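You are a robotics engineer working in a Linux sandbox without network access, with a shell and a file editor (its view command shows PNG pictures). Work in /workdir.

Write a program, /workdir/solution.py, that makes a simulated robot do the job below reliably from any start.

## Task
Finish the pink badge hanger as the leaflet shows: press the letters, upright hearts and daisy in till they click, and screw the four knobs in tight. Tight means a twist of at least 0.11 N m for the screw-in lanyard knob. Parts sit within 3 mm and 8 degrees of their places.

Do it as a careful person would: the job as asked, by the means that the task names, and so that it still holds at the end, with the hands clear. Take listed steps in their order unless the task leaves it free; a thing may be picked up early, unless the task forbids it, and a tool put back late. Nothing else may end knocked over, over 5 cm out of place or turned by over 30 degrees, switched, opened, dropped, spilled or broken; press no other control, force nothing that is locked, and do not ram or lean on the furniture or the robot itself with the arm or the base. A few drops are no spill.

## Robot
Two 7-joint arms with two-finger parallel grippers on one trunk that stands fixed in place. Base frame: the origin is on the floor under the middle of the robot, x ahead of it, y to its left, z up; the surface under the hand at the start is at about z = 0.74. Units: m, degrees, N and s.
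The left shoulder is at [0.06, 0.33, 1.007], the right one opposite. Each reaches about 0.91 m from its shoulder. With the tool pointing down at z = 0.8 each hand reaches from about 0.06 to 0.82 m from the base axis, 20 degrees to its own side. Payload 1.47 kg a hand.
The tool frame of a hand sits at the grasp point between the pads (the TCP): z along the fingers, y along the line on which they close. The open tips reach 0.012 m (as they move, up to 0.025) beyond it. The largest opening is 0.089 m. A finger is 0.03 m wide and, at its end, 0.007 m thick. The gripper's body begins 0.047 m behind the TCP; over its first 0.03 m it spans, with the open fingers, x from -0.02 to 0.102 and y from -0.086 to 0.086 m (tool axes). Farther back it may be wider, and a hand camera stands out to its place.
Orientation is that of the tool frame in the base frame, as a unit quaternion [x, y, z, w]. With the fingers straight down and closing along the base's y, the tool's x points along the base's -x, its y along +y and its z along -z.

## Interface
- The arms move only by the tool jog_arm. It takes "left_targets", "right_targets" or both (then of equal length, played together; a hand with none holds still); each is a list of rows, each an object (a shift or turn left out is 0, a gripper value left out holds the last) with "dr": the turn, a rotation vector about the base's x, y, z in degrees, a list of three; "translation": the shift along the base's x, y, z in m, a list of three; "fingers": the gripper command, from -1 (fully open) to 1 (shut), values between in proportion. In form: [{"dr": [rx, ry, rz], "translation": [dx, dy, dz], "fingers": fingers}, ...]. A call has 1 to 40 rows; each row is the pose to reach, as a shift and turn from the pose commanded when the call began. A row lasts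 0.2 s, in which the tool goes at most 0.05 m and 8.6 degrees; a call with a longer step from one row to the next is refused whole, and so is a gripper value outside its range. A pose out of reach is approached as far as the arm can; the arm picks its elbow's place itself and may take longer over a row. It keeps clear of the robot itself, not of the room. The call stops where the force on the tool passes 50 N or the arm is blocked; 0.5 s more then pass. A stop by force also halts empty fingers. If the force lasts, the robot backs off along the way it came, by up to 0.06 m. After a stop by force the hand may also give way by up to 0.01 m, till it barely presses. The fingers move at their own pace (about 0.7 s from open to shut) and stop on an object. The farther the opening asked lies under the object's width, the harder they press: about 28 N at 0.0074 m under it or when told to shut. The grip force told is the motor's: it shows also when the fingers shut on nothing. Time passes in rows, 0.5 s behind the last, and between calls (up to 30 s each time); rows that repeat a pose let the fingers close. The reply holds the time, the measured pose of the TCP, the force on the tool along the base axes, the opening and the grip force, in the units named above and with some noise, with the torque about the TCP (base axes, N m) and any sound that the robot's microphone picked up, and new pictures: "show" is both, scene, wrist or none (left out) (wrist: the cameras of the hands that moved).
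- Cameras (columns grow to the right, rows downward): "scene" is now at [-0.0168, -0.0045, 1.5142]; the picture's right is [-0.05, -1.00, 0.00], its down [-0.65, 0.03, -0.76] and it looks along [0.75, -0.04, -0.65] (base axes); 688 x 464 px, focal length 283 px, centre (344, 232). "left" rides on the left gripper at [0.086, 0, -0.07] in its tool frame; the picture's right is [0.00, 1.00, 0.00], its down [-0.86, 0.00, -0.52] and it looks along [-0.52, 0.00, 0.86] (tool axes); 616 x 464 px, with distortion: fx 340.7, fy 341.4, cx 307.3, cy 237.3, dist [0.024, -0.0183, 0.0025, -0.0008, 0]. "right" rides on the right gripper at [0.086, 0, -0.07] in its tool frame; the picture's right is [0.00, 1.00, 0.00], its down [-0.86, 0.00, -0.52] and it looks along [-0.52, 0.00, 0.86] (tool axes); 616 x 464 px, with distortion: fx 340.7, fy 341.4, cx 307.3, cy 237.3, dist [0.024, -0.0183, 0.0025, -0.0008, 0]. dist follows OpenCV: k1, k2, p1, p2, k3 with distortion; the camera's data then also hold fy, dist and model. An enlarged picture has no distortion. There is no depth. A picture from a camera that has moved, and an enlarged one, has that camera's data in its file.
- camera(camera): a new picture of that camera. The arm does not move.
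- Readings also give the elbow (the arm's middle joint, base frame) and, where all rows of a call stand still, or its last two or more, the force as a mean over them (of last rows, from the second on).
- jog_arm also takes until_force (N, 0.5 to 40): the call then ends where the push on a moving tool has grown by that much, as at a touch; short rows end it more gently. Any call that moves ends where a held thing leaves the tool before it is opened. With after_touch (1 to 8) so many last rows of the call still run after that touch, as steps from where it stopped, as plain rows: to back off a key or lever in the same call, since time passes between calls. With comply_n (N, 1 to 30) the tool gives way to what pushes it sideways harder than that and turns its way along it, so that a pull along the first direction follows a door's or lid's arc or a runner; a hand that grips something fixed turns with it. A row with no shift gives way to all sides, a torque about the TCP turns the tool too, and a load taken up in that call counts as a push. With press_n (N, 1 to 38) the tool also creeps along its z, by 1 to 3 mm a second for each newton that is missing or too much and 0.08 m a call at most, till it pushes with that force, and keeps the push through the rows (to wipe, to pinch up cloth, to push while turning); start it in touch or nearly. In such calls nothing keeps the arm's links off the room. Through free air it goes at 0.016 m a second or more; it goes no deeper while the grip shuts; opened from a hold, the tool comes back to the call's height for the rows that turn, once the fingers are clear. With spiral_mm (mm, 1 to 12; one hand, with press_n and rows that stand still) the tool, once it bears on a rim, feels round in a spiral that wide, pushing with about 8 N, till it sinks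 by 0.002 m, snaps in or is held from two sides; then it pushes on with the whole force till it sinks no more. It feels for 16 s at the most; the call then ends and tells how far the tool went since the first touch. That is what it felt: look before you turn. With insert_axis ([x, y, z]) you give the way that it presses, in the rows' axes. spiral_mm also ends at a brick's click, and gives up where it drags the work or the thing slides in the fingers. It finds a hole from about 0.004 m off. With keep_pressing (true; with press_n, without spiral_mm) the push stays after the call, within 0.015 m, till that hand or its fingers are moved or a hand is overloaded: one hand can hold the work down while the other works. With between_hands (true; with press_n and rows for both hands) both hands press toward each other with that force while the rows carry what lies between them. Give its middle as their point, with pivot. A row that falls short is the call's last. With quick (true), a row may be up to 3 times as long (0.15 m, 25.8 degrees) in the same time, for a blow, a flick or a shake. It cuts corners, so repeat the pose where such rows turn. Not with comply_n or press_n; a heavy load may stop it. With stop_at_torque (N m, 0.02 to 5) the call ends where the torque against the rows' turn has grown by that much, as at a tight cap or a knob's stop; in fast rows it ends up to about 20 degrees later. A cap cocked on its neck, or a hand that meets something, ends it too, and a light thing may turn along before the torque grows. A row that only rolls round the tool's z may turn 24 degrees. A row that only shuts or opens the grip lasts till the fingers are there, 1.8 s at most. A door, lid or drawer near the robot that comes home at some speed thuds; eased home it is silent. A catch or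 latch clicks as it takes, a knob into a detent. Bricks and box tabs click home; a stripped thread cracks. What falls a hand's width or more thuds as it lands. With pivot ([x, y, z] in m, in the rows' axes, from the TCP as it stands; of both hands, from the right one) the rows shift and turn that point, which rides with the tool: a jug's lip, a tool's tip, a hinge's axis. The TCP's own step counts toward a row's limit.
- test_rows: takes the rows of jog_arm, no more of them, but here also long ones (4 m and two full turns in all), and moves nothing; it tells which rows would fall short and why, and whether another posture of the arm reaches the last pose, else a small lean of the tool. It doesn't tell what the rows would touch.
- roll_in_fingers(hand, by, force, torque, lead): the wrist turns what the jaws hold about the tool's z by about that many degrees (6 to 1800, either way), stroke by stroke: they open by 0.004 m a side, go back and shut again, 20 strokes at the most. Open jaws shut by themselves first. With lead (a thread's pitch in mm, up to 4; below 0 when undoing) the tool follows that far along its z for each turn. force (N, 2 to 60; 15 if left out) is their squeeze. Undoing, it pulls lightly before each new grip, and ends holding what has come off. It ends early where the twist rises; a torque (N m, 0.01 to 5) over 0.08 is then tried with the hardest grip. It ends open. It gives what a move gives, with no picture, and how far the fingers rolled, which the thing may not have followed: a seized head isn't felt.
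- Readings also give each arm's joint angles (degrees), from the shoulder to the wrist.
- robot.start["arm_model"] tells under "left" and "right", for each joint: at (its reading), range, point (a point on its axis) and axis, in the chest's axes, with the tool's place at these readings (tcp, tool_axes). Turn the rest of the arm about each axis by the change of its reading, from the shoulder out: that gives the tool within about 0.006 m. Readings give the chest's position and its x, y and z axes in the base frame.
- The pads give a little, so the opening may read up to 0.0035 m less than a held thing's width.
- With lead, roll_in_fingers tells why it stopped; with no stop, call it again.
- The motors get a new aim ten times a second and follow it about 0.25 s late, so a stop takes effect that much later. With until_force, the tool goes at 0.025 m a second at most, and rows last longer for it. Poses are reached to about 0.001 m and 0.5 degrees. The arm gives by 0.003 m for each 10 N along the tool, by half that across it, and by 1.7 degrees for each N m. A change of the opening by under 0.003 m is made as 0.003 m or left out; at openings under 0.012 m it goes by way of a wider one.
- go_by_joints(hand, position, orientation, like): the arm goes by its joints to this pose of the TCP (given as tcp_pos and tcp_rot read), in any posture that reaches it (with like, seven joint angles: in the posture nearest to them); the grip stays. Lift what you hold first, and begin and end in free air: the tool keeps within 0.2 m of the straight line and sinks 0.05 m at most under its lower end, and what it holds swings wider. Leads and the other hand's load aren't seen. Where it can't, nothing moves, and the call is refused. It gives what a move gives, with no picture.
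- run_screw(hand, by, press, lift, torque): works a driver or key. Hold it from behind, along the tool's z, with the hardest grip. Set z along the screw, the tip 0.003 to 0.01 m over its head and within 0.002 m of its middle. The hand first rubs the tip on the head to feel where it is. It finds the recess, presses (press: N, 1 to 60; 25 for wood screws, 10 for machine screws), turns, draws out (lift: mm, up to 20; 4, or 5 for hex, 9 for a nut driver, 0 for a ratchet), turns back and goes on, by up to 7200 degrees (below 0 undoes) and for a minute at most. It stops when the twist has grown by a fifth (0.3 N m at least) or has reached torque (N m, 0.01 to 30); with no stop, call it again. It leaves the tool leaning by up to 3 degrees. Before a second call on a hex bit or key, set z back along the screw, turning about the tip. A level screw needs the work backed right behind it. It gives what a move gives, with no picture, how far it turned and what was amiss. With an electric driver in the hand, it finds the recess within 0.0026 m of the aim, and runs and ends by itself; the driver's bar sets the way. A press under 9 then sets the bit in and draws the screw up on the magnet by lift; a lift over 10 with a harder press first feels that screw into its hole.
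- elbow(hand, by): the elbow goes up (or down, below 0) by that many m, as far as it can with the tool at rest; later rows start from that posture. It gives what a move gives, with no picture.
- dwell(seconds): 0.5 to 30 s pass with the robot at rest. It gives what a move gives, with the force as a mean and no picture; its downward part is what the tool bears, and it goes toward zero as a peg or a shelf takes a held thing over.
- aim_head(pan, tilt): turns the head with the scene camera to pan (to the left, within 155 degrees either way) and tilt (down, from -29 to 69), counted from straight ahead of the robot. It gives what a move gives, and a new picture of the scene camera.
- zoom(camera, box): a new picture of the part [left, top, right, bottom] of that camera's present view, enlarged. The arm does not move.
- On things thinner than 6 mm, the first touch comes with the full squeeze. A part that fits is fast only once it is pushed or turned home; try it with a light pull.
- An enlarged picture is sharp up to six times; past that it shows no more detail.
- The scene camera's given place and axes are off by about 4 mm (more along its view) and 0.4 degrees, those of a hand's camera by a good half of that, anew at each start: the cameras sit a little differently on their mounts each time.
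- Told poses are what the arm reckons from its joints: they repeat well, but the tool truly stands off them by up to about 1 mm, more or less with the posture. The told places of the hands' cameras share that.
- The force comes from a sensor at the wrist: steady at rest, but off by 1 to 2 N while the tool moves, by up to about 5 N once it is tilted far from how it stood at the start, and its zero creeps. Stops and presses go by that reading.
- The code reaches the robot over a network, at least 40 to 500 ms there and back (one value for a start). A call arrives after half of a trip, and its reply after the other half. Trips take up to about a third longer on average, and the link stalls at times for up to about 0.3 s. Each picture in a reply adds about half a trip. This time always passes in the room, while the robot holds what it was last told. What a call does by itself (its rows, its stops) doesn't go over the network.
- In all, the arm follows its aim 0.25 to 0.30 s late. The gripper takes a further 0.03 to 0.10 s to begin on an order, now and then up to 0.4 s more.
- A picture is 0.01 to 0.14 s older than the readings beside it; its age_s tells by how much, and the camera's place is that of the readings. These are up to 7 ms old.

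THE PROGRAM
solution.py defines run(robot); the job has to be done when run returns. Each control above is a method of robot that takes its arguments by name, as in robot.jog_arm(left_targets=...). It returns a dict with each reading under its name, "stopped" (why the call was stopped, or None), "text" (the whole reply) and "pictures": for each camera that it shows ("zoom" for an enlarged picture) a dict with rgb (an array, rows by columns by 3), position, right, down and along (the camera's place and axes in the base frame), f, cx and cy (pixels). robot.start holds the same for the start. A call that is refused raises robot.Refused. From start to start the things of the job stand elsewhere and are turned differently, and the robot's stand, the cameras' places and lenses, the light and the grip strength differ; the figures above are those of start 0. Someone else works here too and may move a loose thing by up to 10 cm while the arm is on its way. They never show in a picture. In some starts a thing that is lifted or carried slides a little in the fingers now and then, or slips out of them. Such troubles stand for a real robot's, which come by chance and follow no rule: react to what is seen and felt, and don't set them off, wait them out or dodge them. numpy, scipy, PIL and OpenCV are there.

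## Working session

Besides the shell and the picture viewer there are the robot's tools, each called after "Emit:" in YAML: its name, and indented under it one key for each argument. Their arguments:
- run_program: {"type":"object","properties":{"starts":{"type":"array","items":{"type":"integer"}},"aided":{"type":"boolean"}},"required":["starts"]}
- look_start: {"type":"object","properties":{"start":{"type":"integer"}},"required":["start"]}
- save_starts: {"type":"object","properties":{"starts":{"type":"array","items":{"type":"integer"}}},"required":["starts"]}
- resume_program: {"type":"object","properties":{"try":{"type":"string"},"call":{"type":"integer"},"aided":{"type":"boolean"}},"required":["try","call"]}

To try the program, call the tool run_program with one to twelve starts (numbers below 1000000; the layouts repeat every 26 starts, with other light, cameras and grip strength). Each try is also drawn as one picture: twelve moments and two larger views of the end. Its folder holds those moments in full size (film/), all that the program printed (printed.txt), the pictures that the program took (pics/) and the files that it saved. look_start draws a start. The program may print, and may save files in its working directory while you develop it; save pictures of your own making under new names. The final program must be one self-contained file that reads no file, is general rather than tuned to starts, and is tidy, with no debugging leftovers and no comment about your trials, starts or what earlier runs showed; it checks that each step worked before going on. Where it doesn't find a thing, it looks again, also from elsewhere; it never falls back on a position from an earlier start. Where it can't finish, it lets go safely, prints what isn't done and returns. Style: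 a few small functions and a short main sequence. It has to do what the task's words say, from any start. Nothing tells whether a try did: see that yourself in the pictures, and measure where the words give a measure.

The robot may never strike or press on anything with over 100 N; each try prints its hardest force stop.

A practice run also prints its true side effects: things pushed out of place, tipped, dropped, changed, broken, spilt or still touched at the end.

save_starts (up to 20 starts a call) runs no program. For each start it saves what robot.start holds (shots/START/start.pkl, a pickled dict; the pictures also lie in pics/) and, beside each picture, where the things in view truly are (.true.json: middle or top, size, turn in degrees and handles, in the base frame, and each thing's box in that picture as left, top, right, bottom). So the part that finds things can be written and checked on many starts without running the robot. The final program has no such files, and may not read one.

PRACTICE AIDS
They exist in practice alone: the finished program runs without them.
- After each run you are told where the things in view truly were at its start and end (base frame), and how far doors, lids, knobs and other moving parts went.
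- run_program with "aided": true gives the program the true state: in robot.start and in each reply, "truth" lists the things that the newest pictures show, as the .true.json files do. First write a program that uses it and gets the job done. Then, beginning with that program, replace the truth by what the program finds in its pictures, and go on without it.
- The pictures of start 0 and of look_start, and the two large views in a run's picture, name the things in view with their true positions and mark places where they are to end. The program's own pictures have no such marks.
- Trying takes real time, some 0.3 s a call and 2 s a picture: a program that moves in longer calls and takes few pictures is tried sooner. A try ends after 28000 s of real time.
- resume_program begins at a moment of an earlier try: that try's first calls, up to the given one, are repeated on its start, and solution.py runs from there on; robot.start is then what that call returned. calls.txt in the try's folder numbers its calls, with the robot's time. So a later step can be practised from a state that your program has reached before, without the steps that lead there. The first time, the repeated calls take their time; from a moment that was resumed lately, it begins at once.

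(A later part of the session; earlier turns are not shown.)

```bash
cd /workdir && ls && cat build.sh && wc -l src/*.py
```

```text
build.sh
dev
pics
runs
shots
solution.py
src
start0
tab.py
v
#!/bin/bash
# no flag: dev/sol.py ; -s: dev build as solution.py ; -f: final build (dev lines stripped)
cd /workdir; export LC_ALL=C
cat src/[0-9]*.py > dev/sol.py
[ "$1" = "-s" ] && cp dev/sol.py solution.py
[ "$1" = "-f" ] && grep -v '# dev$' dev/sol.py > solution.py
exit 0
   59 src/1_head.py
   55 src/2_outlines.py
  185 src/3_shapes.py
  224 src/4_vision.py
  152 src/5_arm.py
  176 src/6_plan.py
  177 src/7_rig.py
   89 src/8_board.py
   41 src/9_survey.py
  177 src/9a_job.py
  319 src/9b_hands.py
  107 src/9c_main.py
 1761 total
```

```bash
cd /workdir && cat src/9a_job.py src/9b_hands.py
```

```text
# ---------------------------------------------------------------- the workplace

class Bench:
    """What is known of the board and of the parts, loose or fixed."""

    def __init__(self, rig):
        self.rig, self.loose, self.fixed = rig, [], []
        self.board = self.locate_board()
        self.furnish()
        self.calibrate_cameras()

    def furnish(self, without=None):
        self.rig.room = Room(self.board, [part for part in self.loose + self.fixed if part is not without])
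        return self.rig.room

    def board_views(self):
        rig = self.rig
        yield from (rig.lens[hand] for hand in ("right", "left"))
        for y in (0, -0.25, 0.25):
            yield rig.view("scene", grid([0.35, 0.8], [y - 0.3, y + 0.3], [PLAQUE_HEIGHT]))
        for hand, by in (("right", -0.1), ("left", -0.2), ("right", 0.1)):
            rig.shift(hand, np.array([0, by, 0]))
            yield rig.view(hand)

    def locate_board(self):
        for view in self.board_views():
            board = find_board(view)
            if board is not None:
                return board
        raise Trouble("the plaque isn't to be seen")

    def plaque_views(self, hand):
        """Pictures from several sides in which enough of the plaque's holes show."""
        point = apply(self.board, np.array([[0.01, 0.1 * (hand == "left"), 0]]))[0]
        for x, y in ((0.5, 0), (0, -0.6), (-0.3, 0), (0.4, -0.4), (0, 0), (0.3, 0.3)):
            with suppress(Trouble):
                view = self.rig.view(self.rig.look_at([hand], point, 0.28, np.array([x, y * SIDE[hand], -1])))
                if len(match_holes(view, apply(self.board, plaque_holes()), 12 * MM)[0]) >= 6:
                    yield view

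    def calibrate_cameras(self):
        """Looks at the plaque from three sides with each hand, then with the head."""
        rig, boards = self.rig, []
        for hand in ("right", "left"):
            views = list(islice(self.plaque_views(hand), 3))
            if len(views) < 2:
                raise Trouble("too few of the plaque's holes show")
            rig.mount[hand], board = calibrate(views, self.board, 0.02)
            note("calibrated", hand, rig.mount[hand][:3, 3] / MM, board[:3, 3] / MM)  # dev
            boards.append(board)
        self.board = pose(Rotation.from_matrix(np.array(boards)[:, :3, :3]).mean().as_matrix(), np.mean(boards, 0)[:3, 3])
        self.furnish()
        rig.park(*SIDE)
        rig.mount["scene"] = calibrate([rig.view("scene", apply(self.board, 1.2 * plaque_holes()))], self.board, 1e-4)[0]

    def places(self):
        for kind, x, y in PLACES:
            yield Part(shape_of(kind), self.board @ pose(p=np.array([x, y, 0]) * MM))

    def follow(self, drift):
        """Takes note that the plaque has been pushed aside a little."""
        self.board = shifted(self.board, drift)
        self.fixed = [Part(part.shape, shifted(part.pose, drift)) for part in self.fixed]

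    def missing(self, family, parts=None):
        """The kinds of that family that aren't among the parts, or else among all that are known."""
        kinds = [kind for kind, _, _ in PLACES if shape_of(kind).family == family]
        for part in self.loose + self.fixed if parts is None else parts:
            if part.shape.kind in kinds:
                kinds.remove(part.shape.kind)
        return kinds

    def forget(self, part):
        """Strikes out what was known of the part, and of any other that was thought to lie there."""
        self.loose = [other for other in self.loose if norm(middle(part) - middle(other)) > 12 * MM
                      and not (other.shape is part.shape and part.shape.family == "letter")]

    def record(self, part, fixed=False):
        self.forget(part)
        alike = [other for other in self.loose if other.shape is part.shape]
        if alike and not fixed and part.shape.kind not in self.missing(part.shape.family):
            self.forget(min(alike, key=lambda other: norm(middle(other) - middle(part))))
        (self.fixed if fixed else self.loose).append(part)
        self.furnish()

    def grounded(self, part):
        """The part raised or lowered a little, so that it neither sinks into what it lies on nor floats over it."""
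        heights = Room(self.board, []).above(outline(part)[:, None] + grid([-4.5, 4.5], [-4.5, 4.5], [0.7]) * MM)
        error = np.clip(0, heights.min(), heights.max(1).min())
        return Part(part.shape, shifted(part.pose, -error * UP)) if abs(error) < 4.5 * MM else part

    def spots(self, view, *hands):
        covered = [finger for hand in hands for finger in self.rig.fingers(hand)]
        return spots_in(view, self.board, covered + [outline(part) for part in self.fixed])

    def identify(self, hand, kinds, point):
        """Looks at the point from above and from the sides, till it is clear what lies there and how."""
        rig, views, fits, direction = self.rig, [], [], -UP
        for turned in (0, 2.4, 1.0, 0):
            with suppress(Trouble):
                rig.look_at([hand], point, CLOSE_UP, direction)
            views.append(rig.view(hand, ball(point, 0.048)))
            fits = recognise([f.part for f in fits[:4]] + rough_parts(kinds, views[-1], point, 10), views)
            best = fits[0]
            rival = max([f.merit for f in fits if differs(f.part, best.part, 5 * MM, 12 * DEG)] + [0])
            note("  found", best.part.shape.kind, "merit", best.merit, "rival", rival, "share", best.share, middle(best.part) / MM, "tilt", np.arccos(best.part.pose[2, 2]) / DEG, keep("close", views[-1], parts=[best.part]))  # dev
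            if best.share < 0.3 or (views[1:] and best.merit > rival + 8 and (views[2:] or best.share > 0.7)):
                break
            point = middle(best.part) if best.share > 0.6 else point
            side = np.arctan(np.tan(np.arctan2(*best.part.pose[1::-1, 2]))) + turned + RANDOM.normal(0, 0.3)
            direction = np.array([0.7 * np.cos(side), 0.7 * np.sin(side), -1])
        new = all(norm(middle(best.part) - middle(other)) > 12 * MM for other in self.fixed)
        real = max(fit(best.part, [view]).merit for view in views) > (28 if best.part.shape.family == "letter" else 8)
        return self.grounded(best.part) if real and new else None

    def inspect(self, family, point):
        """Looks closely for a part of that family at or near the point, and notes it."""
        kinds = self.missing(family, self.fixed) if family == "letter" else [family]
        hand = self.rig.look_at(SIDE, point, CLOSE_UP)
        view = self.rig.view(hand)
        spots = [(norm(spot - point) / 0.12 - strength, spot) for strength, sort, spot in self.spots(view, hand)
                 if sort == family and self.is_new(family, spot, 0.02)]
        note("inspect", family, hand, point, keep("wide", view), np.sort([s for s, p in spots])[:3])  # dev
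        for rank, spot in sorted(spots + [(0.05, point)], key=lambda spot: spot[0])[:3]:
            part = self.identify(hand, kinds, spot) if rank < 0.7 else None
            if part:
                self.record(part)
                return part
        return None

    def is_new(self, family, point, distance):
        return all(norm(point - middle(part)) > (distance if part.shape.family == family else 0.012) for part in self.loose)

    def survey(self):
        """Finds the loose parts with the head's camera, and takes a close look at those that are new."""
        rig, spots = self.rig, []
        rig.park(*SIDE)
        for side in (-1, 1):
            view = rig.view("scene", apply(self.board, grid([-0.3, 0.3], [-0.03 * side, 0.54 * side], [-0.02])))
            spots += [spot for spot in self.spots(view, *SIDE) if (spot[2][1] - self.board[1, 3]) * side > -0.01]
            keep("head", view)  # dev
        self.follow_up(spots, 4)
        note("surveyed", [part.shape.kind for part in self.loose])  # dev

    def follow_up(self, spots, rounds):
        """Inspects the strongest spots, from left to right, till nothing is missing or little hope is left."""
        spots = sorted(spots, key=lambda spot: -spot[0])
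        for _ in range(rounds):
            spots = [spot for spot in spots if self.is_new(*spot[1:], 0.036)]
            batch = [spot for family in TINT for spot in [s for s in spots if s[1] == family][:len(self.missing(family))]]
            spots = [spot for spot in spots if not any(spot is other for other in batch)]
            for _, family, point in sorted(batch, key=lambda spot: -spot[2][1]):
                if self.missing(family) and self.is_new(family, point, 0.03):
                    with suppress(Trouble):
                        self.inspect(family, point)

    def sweep(self, point):
        """Searches round a point with a hand's camera."""
        hand = self.rig.look_at(SIDE, point, 0.3)
        self.follow_up(self.spots(self.rig.view(hand), hand), 1)

    def find(self, place):
        """The nearest loose part for a place, if any is to be found. If none is known, head and hands look for one."""
        points = apply(self.board, grid([-0.15, 0.13], [0, 0.22, -0.22, 0.44, -0.44], [-0.02]))
        searches = [self.survey] + [partial(self.sweep, point) for point in points]
        while not any(part.shape is place.shape for part in self.loose):
            if not searches:
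                return None
            with suppress(Trouble):
                searches.pop(0)()
        return min((part for part in self.loose if part.shape is place.shape), key=lambda part: gap(part, place))


def gap(part, other):
    return KDTree(outline(part)).query(outline(other))[0].min()


# ---------------------------------------------------------------- moving a part

HOVER = 22 * MM


def over(tool, part, width):
    """The tool's pose drawn back till its fingertips are well clear of the part."""
    up = way_in(tool)
    tips = apply(tool, grid([-PAD_WIDTH / 2, PAD_WIDTH / 2], [0], [finger_tip(width)]))
    return shifted(tool, up * (np.max(outline(part) @ up) - np.min(tips @ up) + 22 * MM))


def look_down(rig, hand, part, in_hole=False):
    """The part as the hand's camera sees it now. A knob in its hole may not show on the pale plaque: it is felt later."""
    view = rig.view(hand, ball(middle(part), 0.04))
    seen = see_again(view, part)
    note("  see", part.shape.kind, hand, "share", seen.share, "moved", (middle(seen.part) - middle(part)) / MM, rotvec(seen.part.pose @ inv(part.pose)) / DEG, keep("down", view, parts=[seen.part]))  # dev
    if seen.share > 0.45:
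        return seen.part
    if in_hole and part.shape.kind == "knob":
        return part
    raise Lost(f"the {part.shape.kind} isn't where it was")


def reach_for(bench, part, hand, grip):
    """Brings the open fingers round the part. Gives the part as it was seen from close by."""
    rig, width = bench.rig, 2 * abs(apply(inv(grip), part.shape.points)[:, 1]).max()
    bench.furnish()
    rig.open(hand, width + 2 * GAP)
    rig.travel(hand, over(part.pose @ grip, part, width), part.pose @ grip)
    seen = bench.grounded(look_down(rig, hand, part))
    if differs(seen, part, 6 * MM, 10 * DEG):
        raise Lost(f"the {part.shape.kind} lies differently now")
    tool = seen.pose @ grip
    up = way_in(tool)
    bench.furnish(without=part)
    if rig.line(hand, over(tool, seen, width), until_force=5) or rig.line(hand, tool, 3 * MM, until_force=5):
        note("  touched", (rig.tool(hand) - tool)[:3, 3] / MM)  # dev
        if norm((rig.tool(hand) - tool)[:3, 3]) > 3 * MM:
            raise Trouble(f"the fingers met something at the {part.shape.kind}")
        rig.shift(hand, 1.5 * MM * up)
    return seen


def pick(bench, part, hand, grip):
    """Takes the part up, with no more than a light pull if it is on the plaque. Gives it in the tool's frame."""
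    rig = bench.rig
    seen = reach_for(bench, part, hand, grip)
    rig.open(hand, 0)
    held = Part(part.shape, inv(rig.tool(hand)) @ seen.pose)
    note("  shut", rig.width(hand) / MM, rig.state[hand + "_force"], "off", held.pose[:3, 3] / MM - inv(grip)[:3, 3] / MM)  # dev
    bench.forget(part)
    rig.load[hand] = outline(held)
    on_plaque = np.all(abs((inv(bench.board) @ seen.pose)[:2, 3]) < [0.07, 0.2])
    if rig.shift(hand, 0.035 * UP, 4 * MM, until_force=4 if on_plaque else 10):
        let_go(bench, hand, held)
        raise Lost(f"the {part.shape.kind} didn't come up")
    return held


def see_held(rig, hand, held):
    """Measures how the part sits in the fingers, and tells whether it showed clearly."""
    if rig.width(hand) < 5 * MM:
        raise Lost(f"the {held.shape.kind} isn't in the fingers")
    tool = rig.tool(hand)
    part = Part(held.shape, tool @ held.pose)

    def between_pads(other):
        across = apply(inv(tool), outline(other))[:, 1]
        rolled = abs(abs(other.pose[:3, 2] @ tool[:3, 1]) - abs(part.pose[:3, 2] @ tool[:3, 1]))
        return rolled < 0.5 and min(-across.min(), across.max()) > rig.width(hand) / 2 - 3 * MM

    view = rig.view(hand, ball(middle(part), 0.04))
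    seen = see_again(view, part, between_pads)
    note("  held", seen.share, "shift", (middle(seen.part) - middle(part)) @ tool[:3, :3] / MM, "turn", rotvec(seen.part.pose @ inv(part.pose)) @ tool[:3, :3] / DEG, keep("held", view, parts=[seen.part]))  # dev
    held = Part(held.shape, inv(tool) @ seen.part.pose)
    rig.load[hand] = outline(held)
    return held, seen.share > 0.5


def approach(rig, hand, home):
    """Comes to hover over the tool's home by way of a spot from which the load doesn't hide its hole. Gives that view."""
    risen = shifted(home, HOVER * UP + 0.025 * UP)
    rig.travel(hand, shifted(risen, -0.035 * unit(home[:3, 0] * [1, 1, 0])), home)
    view = rig.view(hand)
    insist(rig.line(hand, risen, until_force=5) or rig.line(hand, shifted(home, HOVER * UP), 5 * MM, until_force=5))
    return view


def touch_down(rig, hand, home):
    """Lowers the tool toward its home from just over where pegs would land. Tells how far over it the touch came."""
    if not rig.line(hand, shifted(home, (PEG_LENGTH + 3 * MM) * UP), 4 * MM, until_force=5):
        rig.line(hand, shifted(home, -MM * UP), 0.8 * MM, until_force=3)
    note("  touch", (rig.tool(hand) - home)[:3, 3] / MM)  # dev
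    return rig.tool(hand)[2, 3] - home[2, 3]


def find_thread(rig, hand, home):
    """Dabs a knob's stud down, ring by ring, till it sinks to where the thread begins. Tells whether it did."""
    highest = 0
    for radius, count in ((0, 1), (1.5 * MM, 6), (0, 1), (2.8 * MM, 12)):
        for offset in turn(2, np.arange(count) * 2 * np.pi / count) @ [radius, 0, 0]:
            height = touch_down(rig, hand, shifted(home, offset))
            highest = max(highest, height)
            if not THREAD_START - 2 * MM < height < PEG_LENGTH + 2 * MM:
                return False
            if height < max(THREAD_START + MM, highest - 2 * MM):
                return True
    return False


def find_holes(rig, hand, home):
    """Pushes the pegs into their holes, feeling round if they land beside them. Tells whether they went in."""
    enough = np.clip(1.8 * MM - rig.room.clearance(home, rig.width(hand)), 4.5 * MM, 5.6 * MM)

    def left():
        return rig.tool(hand)[2, 3] - home[2, 3]

    if enough < touch_down(rig, hand, home) < PEG_LENGTH - 2 * MM:
        rig.line(hand, shifted(home, -MM * UP), 0.5 * MM, until_force=7)
        note("  pushed", (rig.tool(hand) - home)[:3, 3] / MM)  # dev
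    if enough < left() < PEG_LENGTH + 1.2 * MM:
        rig.jog(hand, [{}] * 2, press_n=9, spiral_mm=3, insert_axis=[0, 0, -1])
        note("  spiral", (rig.tool(hand) - home)[:3, 3] / MM, rig.state["stopped"])  # dev
    return left() < enough


def insert(bench, hand, held, place, views):
    """Sets the held part into its holes, where the views show them. Tells whether it went in."""
    rig = bench.rig
    target = Part(held.shape, sight_holes(views, apply(bench.board, plaque_holes()), place.pose))
    home = aligned(target, rig.tool(hand) @ held.pose).pose @ inv(held.pose)
    note("  holes", (target.pose - place.pose)[:3, 3] / MM)  # dev
    went_in = (find_holes if held.shape.rings else find_thread)(rig, hand, home)
    if went_in:
        bench.follow((target.pose - place.pose)[:3, 3] * [0.5, 0.5, 0])
    return went_in


def let_go(bench, hand, held):
    """Opens the fingers and draws them back. Gives the part where it was left."""
    rig = bench.rig
    part, width = Part(held.shape, rig.tool(hand) @ held.pose), rig.width(hand) + 2 * GAP + MM
    rig.open(hand, width)
    rig.load[hand] = NOTHING
    rig.line(hand, over(rig.tool(hand), part, width), 8 * MM)
    return part


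def set_down(bench, hand, held, stop):
    """Lays the part on the table, or lets it go just over it where the fingers can't get lower, and looks at it."""
    rig = bench.rig
    tool = stop.pose @ inv(held.pose)
    tool = shifted(tool, UP * max(1.2 * MM - rig.room.clearance(tool, rig.width(hand)), 0.5 * MM))
    rig.travel(hand, shifted(tool, 0.015 * UP), tool)
    rig.line(hand, tool, 2 * MM, until_force=3)
    if not bench.inspect(held.shape.family, middle(let_go(bench, hand, held))):
        raise Lost(f"the {held.shape.kind} isn't where it was laid")


def plan_push(bench, part):
    """The hand, its pose behind the part, and the way to push the part so that it is easier to take."""
    room, crowded, points = bench.furnish(without=part), bench.furnish(), outline(part)
    tips = apply(pose(DOWNWARD), grid([-PAD_WIDTH / 2, PAD_WIDTH / 2], [-7 * MM, 7 * MM], [finger_tip(0)]))
    centred, spot = middle(part) - np.c_[tips.mean(1)[:, :2], tips[..., 2].min(1) + 2 * MM], free_spot(room)

    def hardship(way):
        there = Access(room, part.shape, grips_of(part.shape), Stop("source", shifted(part.pose, way)))
        return min(there.take.min(), 20) + 100 * norm(middle(part) + way - spot)

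    ways = [way for way in turn(2, np.arange(12) * np.pi / 6) @ [0.04, 0, 0]
            if room.above(points + np.linspace(way / 5, way, 5)[:, None]).min() > -2 * MM]
    for way in sorted(ways, key=hardship):
        tools = pose(DOWNWARD, centred - np.linspace(way / 4, 2 * way, 15)[:, None])
        tools = tools[np.argmax(crowded.clearance(tools, 0.0) > 0, 0), np.arange(len(DOWNWARD))]
        free = np.minimum(crowded.clearance(tools, 0.0), room.clearance(shifted(tools, np.linspace(0 * way, way, 6)[:, None]), 0.0))
        cost = 20 * (1 + DOWNWARD[:, 2, 2]) + 4 * abs(DOWNWARD[:, :, 0] @ unit(way)) + np.where(free.min(0) > 0, 0, np.inf)
        with suppress(NoGrip):
            return *bench.rig.handiest(tools, cost), way
    raise NoGrip(f"the fingers can't get at the {part.shape.kind}")


def push(bench, part):
    """Pushes a part that no grip can get at toward the open, with the shut fingertips."""
    rig, (hand, tool, way) = bench.rig, plan_push(bench, part)
    note("DRAG", part.shape.kind, hand, way, "z", tool[:3, 2], "behind", (tool[:3, 3] - middle(part)) / MM)  # dev
    rig.travel(hand, shifted(tool, 0.05 * UP), tool, shifted(tool, way))
    rig.open(hand, 0)
    rig.line(hand, tool, 3 * MM, until_force=3)
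    rig.shift(hand, way, 3 * MM, until_force=6)
    note("  dragged", (rig.tool(hand) - tool)[:3, 3] / MM, rig.state[hand + "_force"], rig.state["stopped"])  # dev
    rig.shift(hand, 0.03 * UP - way / 10, 8 * MM)
    bench.forget(part)
    bench.inspect(part.shape.family, middle(part) + way)


def leaned(part, angle):
    """The part as if it leaned toward the robot: taken so, it is in reach farther off, and the pads set it straight."""
    R = turn(1, angle)
    return Part(part.shape, pose(R, middle(part) - R @ middle(part)) @ part.pose)


def move(bench, part, place, detour=False, whim=0):
    """Takes a part into its holes, or else to where a better grip can be had. Plans anew if it slides in the fingers."""
    rig, goal, views, misses, doubted = bench.rig, Stop("place", place.pose), [], 0, False
    dump("plan%03d" % rig.state["clock"], bench, part=(part.shape.kind, part.pose), place=place.pose)  # dev
    for assumed in (part, leaned(part, -12 * DEG)):
        with suppress(NoGrip):
            hand, grip, stop = plan_move(bench.furnish(without=part), assumed, goal, detour, whim)
            break
    else:
        return push(bench, part)
    note("LEANED") if assumed is not part else None  # dev
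    note("MOVE", part.shape.kind, hand, "to", stop.role, "pick z", (part.pose @ grip)[:3, 2], "put z", (stop.pose @ grip)[:3, 2], "w", np.ptp(apply(inv(grip), part.shape.points)[:, 1]) / MM)  # dev
    held, planned = pick(bench, part, hand, inv(part.pose) @ assumed.pose @ grip), Part(part.shape, inv(grip))
    for _ in range(10):
        held, clear = see_held(rig, hand, held)
        if misses == 2 or differs(held, planned, 4 * MM, 6 * DEG):
            planned, stop = held, plan_onward(rig.room, hand, held, rig.width(hand), goal, detour or misses >= 2)
        if stop.role == "table":
            return set_down(bench, hand, held, stop)
        hover = shifted(stop.pose, HOVER * UP)
        if differs(Part(held.shape, hover), Part(held.shape, rig.tool(hand) @ held.pose), 8 * MM, 8 * DEG):
            views = [approach(rig, hand, stop.pose @ inv(held.pose))]
        elif not clear and not doubted:
            doubted = True
            rig.travel(hand, shifted(hover @ inv(held.pose), np.array([-0.13, 0, 0.06])))
        elif insert(bench, hand, held, stop, views + [rig.view(hand)]):
            return bench.record(look_down(rig, hand, let_go(bench, hand, held), in_hole=True))
        else:
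            misses += 1
            rig.shift(hand, 0.035 * UP, 4 * MM)
    raise Trouble(f"the {part.shape.kind} wouldn't go in")


# ---------------------------------------------------------------- fastening a part

def is_seated(part, place, turn_allowed=np.pi):
    """Whether the part stands in the place's holes, turned by no more than is allowed."""
    T = inv(place.pose) @ aligned(part, place.pose).pose
    height, lean = (THREAD_START + 3 * MM, 15 * DEG) if part.shape.kind == "knob" else (5.5 * MM, 8 * DEG)
    note("  seat?", T[:3, 3] / MM, "lean", np.arccos(T[2, 2]) / DEG, "twist", twist(T) / DEG) if norm(T[:3, 3]) < 0.02 else None  # dev
    return norm(T[:2, 3]) < 8 * MM and T[2, 3] < height and T[2, 2] > np.cos(lean) and abs(twist(T)) < turn_allowed


def from_above(rig, place, part, yaws, height):
    """The handiest hand, and its pose straight over the part in its place, at one of these turns and that high."""
    foot = np.r_[part.pose[:2, 3], place.pose[2, 3]]
    tools = pose(place.pose[:3, :3] @ turn(2, yaws) @ turn(0, np.pi), foot + height * UP)
    return rig.handiest(tools)


def feel_top(rig, place, part):
    """Sets the fingertips on a part, over its pegs. Gives the hand, and how far the part stands over its home."""
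    span = np.ptp(part.shape.pegs, axis=0)
    width = max(norm(span) - 7 * MM, 0)
    yaws = np.arctan2(span[1], span[0]) + np.array([0.5, -0.5]) * np.pi if span.any() else np.arange(8) * np.pi / 4
    hand, tool = from_above(rig, place, part, yaws, part.shape.points[:, 2].max() + finger_tip(width))
    rig.travel(hand, shifted(tool, 0.028 * UP))
    rig.open(hand, width)
    if not rig.line(hand, shifted(tool, -6 * MM * UP), 2 * MM, until_force=3):
        raise Lost(f"the {part.shape.kind} isn't in its place")
    note("  fingertips at", (rig.tool(hand) - tool)[:3, 3] / MM, hand)  # dev
    return hand, rig.tool(hand)[2, 3] - tool[2, 3]


def press_home(rig, place, part, clicks):
    """Presses on the part till that many clicks have been heard in all. Tells whether they have."""
    hand, _ = feel_top(rig, place, part)
    for force in (24, 31, 37):
        rig.press(hand, force)
        note("  pressed", force, rig.state[hand + "_force"], rig.state.get("heard"))  # dev
        if rig.clicks() >= clicks:
            break
    rig.press(hand, 1)
    rig.shift(hand, 0.03 * UP, 8 * MM)
    return rig.clicks() >= clicks


def grip_knob(rig, place, knob):
    """Shuts the fingers on the knob's head from straight above. Gives the hand and the knob as it stands in it."""
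    width = 2 * KNOB_PROFILE[5][0] * MM
    height = knob.pose[2, 3] - place.pose[2, 3] + 25 * MM + finger_tip(width)
    hand, tool = from_above(rig, place, knob, np.arange(8) * np.pi / 4, height)
    rig.open(hand, width + 4 * GAP)
    rig.travel(hand, over(tool, knob, width))
    seen = look_down(rig, hand, knob, in_hole=True)
    tool = shifted(tool, (seen.pose - knob.pose)[:3, 3])
    if (not is_seated(seen, place) or rig.line(hand, over(tool, seen, width), until_force=5)
            or rig.line(hand, tool, 3 * MM, until_force=5)):
        raise Trouble("the fingers don't get round the knob")
    rig.open(hand, 0)
    note("  knob gripped", rig.width(hand) / MM, rig.state[hand + "_force"])  # dev
    if rig.width(hand) < width - 5 * MM:
        raise Lost("the knob isn't in its place")
    return hand, Part(knob.shape, inv(tool) @ seen.pose)


def screw_home(bench, place, knob):
    """Rolls the knob down till the twist says that it is tight, and feels whether it is down on the plaque."""
    rig = bench.rig
    hand, held = grip_knob(rig, place, knob)
    for _ in range(5):
        stopped = rig.call("roll_in_fingers", hand=hand, by=1080, lead=THREAD_PITCH / MM, torque=TIGHT)
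        note("  rolled", rig.state.get("fingers rolled"), stopped, rig.state[hand + "_force"], rig.state.get("heard"))  # dev
        tight = "rose to the torque" in str(stopped) and rig.state["fingers rolled"] < 20
        if tight or "nothing" in str(stopped):
            break
    knob = Part(knob.shape, pose(place.pose[:3, :3], let_go(bench, hand, held).pose[:3, 3]))
    hand, height = feel_top(rig, place, knob)
    rig.shift(hand, 0.03 * UP, 8 * MM)
    if height > 3 * MM and tight:
        hand, held = grip_knob(rig, place, Part(knob.shape, shifted(place.pose, height * UP)))
        rig.call("roll_in_fingers", hand=hand, by=-1080, lead=-THREAD_PITCH / MM)
        let_go(bench, hand, held)
    if height > 3 * MM or not tight:
        raise Trouble("the knob isn't down tight")
```

```bash
cd /workdir && cat src/9c_main.py src/1_head.py
```

```text
# ---------------------------------------------------------------- the job

def free_hands(bench):
    """Lays down what a hand still holds and lifts the hands clear. Gives the point under a hand that held something."""
    rig, point = bench.rig, None
    for hand in set(SIDE) - rig.parked:
        if len(rig.load[hand]):
            if rig.width(hand) > 5 * MM:
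                spot = free_spot(rig.room)
                rig.shift(hand, max(0.015 - rig.headroom(hand, rig.tool(hand)), 0) * UP, until_force=5)
                rig.shift(hand, (spot - apply(rig.tool(hand), rig.load[hand]).mean(0)) * [1, 1, 0], until_force=5)
                rig.shift(hand, (spot - rig.tool(hand)[:3, 3]) * UP, 5 * MM, until_force=3)
            point = np.r_[apply(rig.tool(hand), rig.load[hand]).mean(0)[:2], bench.board[2, 3] - 0.01]
            rig.open(hand, rig.width(hand) + 2 * GAP)
            rig.load[hand] = NOTHING
        if rig.headroom(hand, rig.tool(hand)) < 0:
            rig.shift(hand, 0.04 * way_in(rig.tool(hand)), 8 * MM)
    return point


def recover(bench, part, trouble):
    """Frees the hands and finds out what has become of the part."""
    with suppress(Trouble):
        point = free_hands(bench)
        bench.furnish()
        bench.forget(part)
        found = bench.inspect(part.shape.family, middle(part) if point is None else point)
        if not found and point is None and not isinstance(trouble, Lost):
            bench.record(part)
    with suppress(Trouble):
        if bench.missing(part.shape.family):
            bench.survey()


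def clear_away(bench, part):
    """Lays a part that is in the way aside."""
    move(bench, part, next(place for place in bench.places() if place.shape is part.shape), detour=True)


def install(bench, place):
    """Brings a part to the place and fastens it, looking again after each mishap. Tells whether that worked."""
    clicks, mishaps, hemmed_in, stuck = bench.rig.clicks() + 1, 0, False, False
    for tries in range(MOST_TRIES):
        part = bench.find(place)
        if part is None:
            break
        blockers = [other for other in bench.loose if other is not part
                    and min(gap(other, place), gap(other, part) if hemmed_in else 1) < (0.05 if hemmed_in else 0.015)]
        try:
            if blockers:
                part, hemmed_in = blockers[RANDOM.integers(len(blockers))], False
                clear_away(bench, part)
            elif stuck or not is_seated(part, place, (3 + tries / 6) * DEG):
                stuck = False
                if mishaps % 4 == 3:
                    push(bench, part)
                else:
                    move(bench, part, place, whim=2 * mishaps + max(tries - 3, 0))
                mishaps = 0
            elif place.shape.kind == "knob":
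                screw_home(bench, place, part)
                return True
            elif press_home(bench.rig, place, part, clicks):
                return True
            else:
                stuck = True
                raise Trouble("no click was heard")
        except Trouble as trouble:
            print(f"{place.shape.kind}: {trouble}; looking again")
            note("TROUBLE", trouble)  # dev
            mishaps, hemmed_in = mishaps + 1, isinstance(trouble, NoGrip)
            recover(bench, part, trouble)
    return False


def mend(bench):
    """Presses the parts anew, the latest first, as long as one has been heard to pop out. Tells whether none is out."""
    rig, pressed = bench.rig, [part for part in bench.fixed if part.shape.rings]

    def all_in():
        return rig.clicks() - rig.heard.count("pop") >= len(pressed)

    for part in reversed(pressed):
        if not all_in():
            press_home(rig, part, part, rig.clicks() + 1)
    return all_in()


def run(robot):
    rig, undone = Rig(robot), [kind for kind, _, _ in PLACES]
    try:
        bench = Bench(rig)
        __import__('devlog').hook(globals(), bench)  # dev
        for place in bench.places():
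            if install(bench, place):
                note("=== DONE", place.shape.kind)  # dev
                bench.record(place, fixed=True)
                undone.remove(place.shape.kind)
        if not mend(bench):
            undone.append("a part that has popped out")
        rig.park(*SIDE)
    except Trouble as trouble:
        print("Stopped:", trouble)
    print("Not done: " + ", ".join(undone) if undone else "All parts have clicked in and all knobs are tight.")
    note("END", undone, rig.heard, "cpu", __import__("time").process_time(), "rss", __import__("resource").getrusage(0).ru_maxrss // 1000)  # dev
"""Finishes the badge hanger: presses in the letters, hearts and daisy, then screws in the four knobs.

Each part is found with the cameras by fitting its shape to the picture's edges. A grip is planned that lets it go
straight into its holes; where there is none, it is set down in a better pose and taken anew.
Poses are 4 x 4 matrices, lengths are in metres and angles in radians unless said otherwise.
"""
from collections import namedtuple
from contextlib import suppress
from functools import cached_property, lru_cache, partial
from itertools import islice
from types import SimpleNamespace

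import sys; sys.path.insert(0, '/workdir/dev')  # dev
from devlog import trace, note, keep, dump  # dev
import cv2
import numpy as np
from numpy.linalg import inv, norm
from scipy import ndimage, sparse
from scipy.optimize import least_squares
from scipy.spatial import ConvexHull, KDTree
from scipy.spatial.transform import Rotation

cv2.setNumThreads(1)
MM = 0.001
DEG = np.pi / 180
UP = np.array([0.0, 0.0, 1.0])
NOTHING = np.zeros((0, 3))
RANDOM = np.random.default_rng(0)

# The kit, in mm. The board's frame lies in the middle of the plaque's face: x to the letters' tops, y left, z up.
LETTERS = ("B", "A", "D", "G", "E", "S")
THICKNESS, PEG_LENGTH, THREAD_START, THREAD_PITCH = 13 * MM, 9 * MM, 6 * MM, 1 * MM
TIGHT = 0.17  # N m: safely over the 0.11 that is asked for
MOST_TRIES = 24
THIN_PEG, THICK_PEG = [(0, -9), (1.7, -9), (2.5, -7.5), (2.5, 0)], [(0, -9), (1.9, -9), (2.95, -7.5), (2.95, 0)]
KNOB_PROFILE = [(0, 0), (9, 0), (9, 2.9), (5.8, 8.1), (5.5, 24), (12.5, 29), (12.5, 40), (9.1, 43.5), (0, 43.5)]
PEG_OFFSET = {"B": (12, 0), "A": (0, 11.2), "D": (12, 0), "G": (20, 0), "E": (12, 0), "S": (20, 0)}
PLACES = [("B", 28.5, 140.4), ("A", 20.5, 76.45), ("D", 28.5, 39.45), ("G", 28.5, -25.5), ("E", 28.5, -64.5),
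          ("S", 28.5, -127.5), ("heart", 28.5, 172), ("heart", 28.5, -172), ("daisy", -35.5, 0),
          ("knob", -35.5, 140), ("knob", -35.5, 65), ("knob", -35.5, -65), ("knob", -35.5, -140)]
# The work board's blocks as (x from, x to, y from, y to, top), each mirrored to the other side.
BLOCKS = [(-115, 205, 0, 400, -19), (78, 90, 0, 156, -11), (-90, -78, 0, 156, -11), (-20, 20, 226, 238, -11),
          (-65, 165, 255, 395, -7.7), (130, 161, 0, 130, -7.5),
          (-77, 77, 0, 190, 0), (-62, 62, 0, 197, 0), (-49, 49, 0, 209, 0), (-38, 38, 0, 218, 0), (-24, 24, 0, 225, 0)]
TABLE, WALL, LEFT_END, DECK = -28, -610, 605, 58  # no part stands as high as the deck
LEAFLET = (239, -197, 227, 263, 0.567)  # its foot's x, y from, y to, its height and how it leans back
PLAQUE_HEIGHT = 0.74 - TABLE * MM


class Trouble(Exception):
    """A step didn't work out."""


class NoGrip(Trouble):
    """The fingers can't get at a part."""


class Lost(Trouble):
    """A part isn't where it was thought to be."""
```

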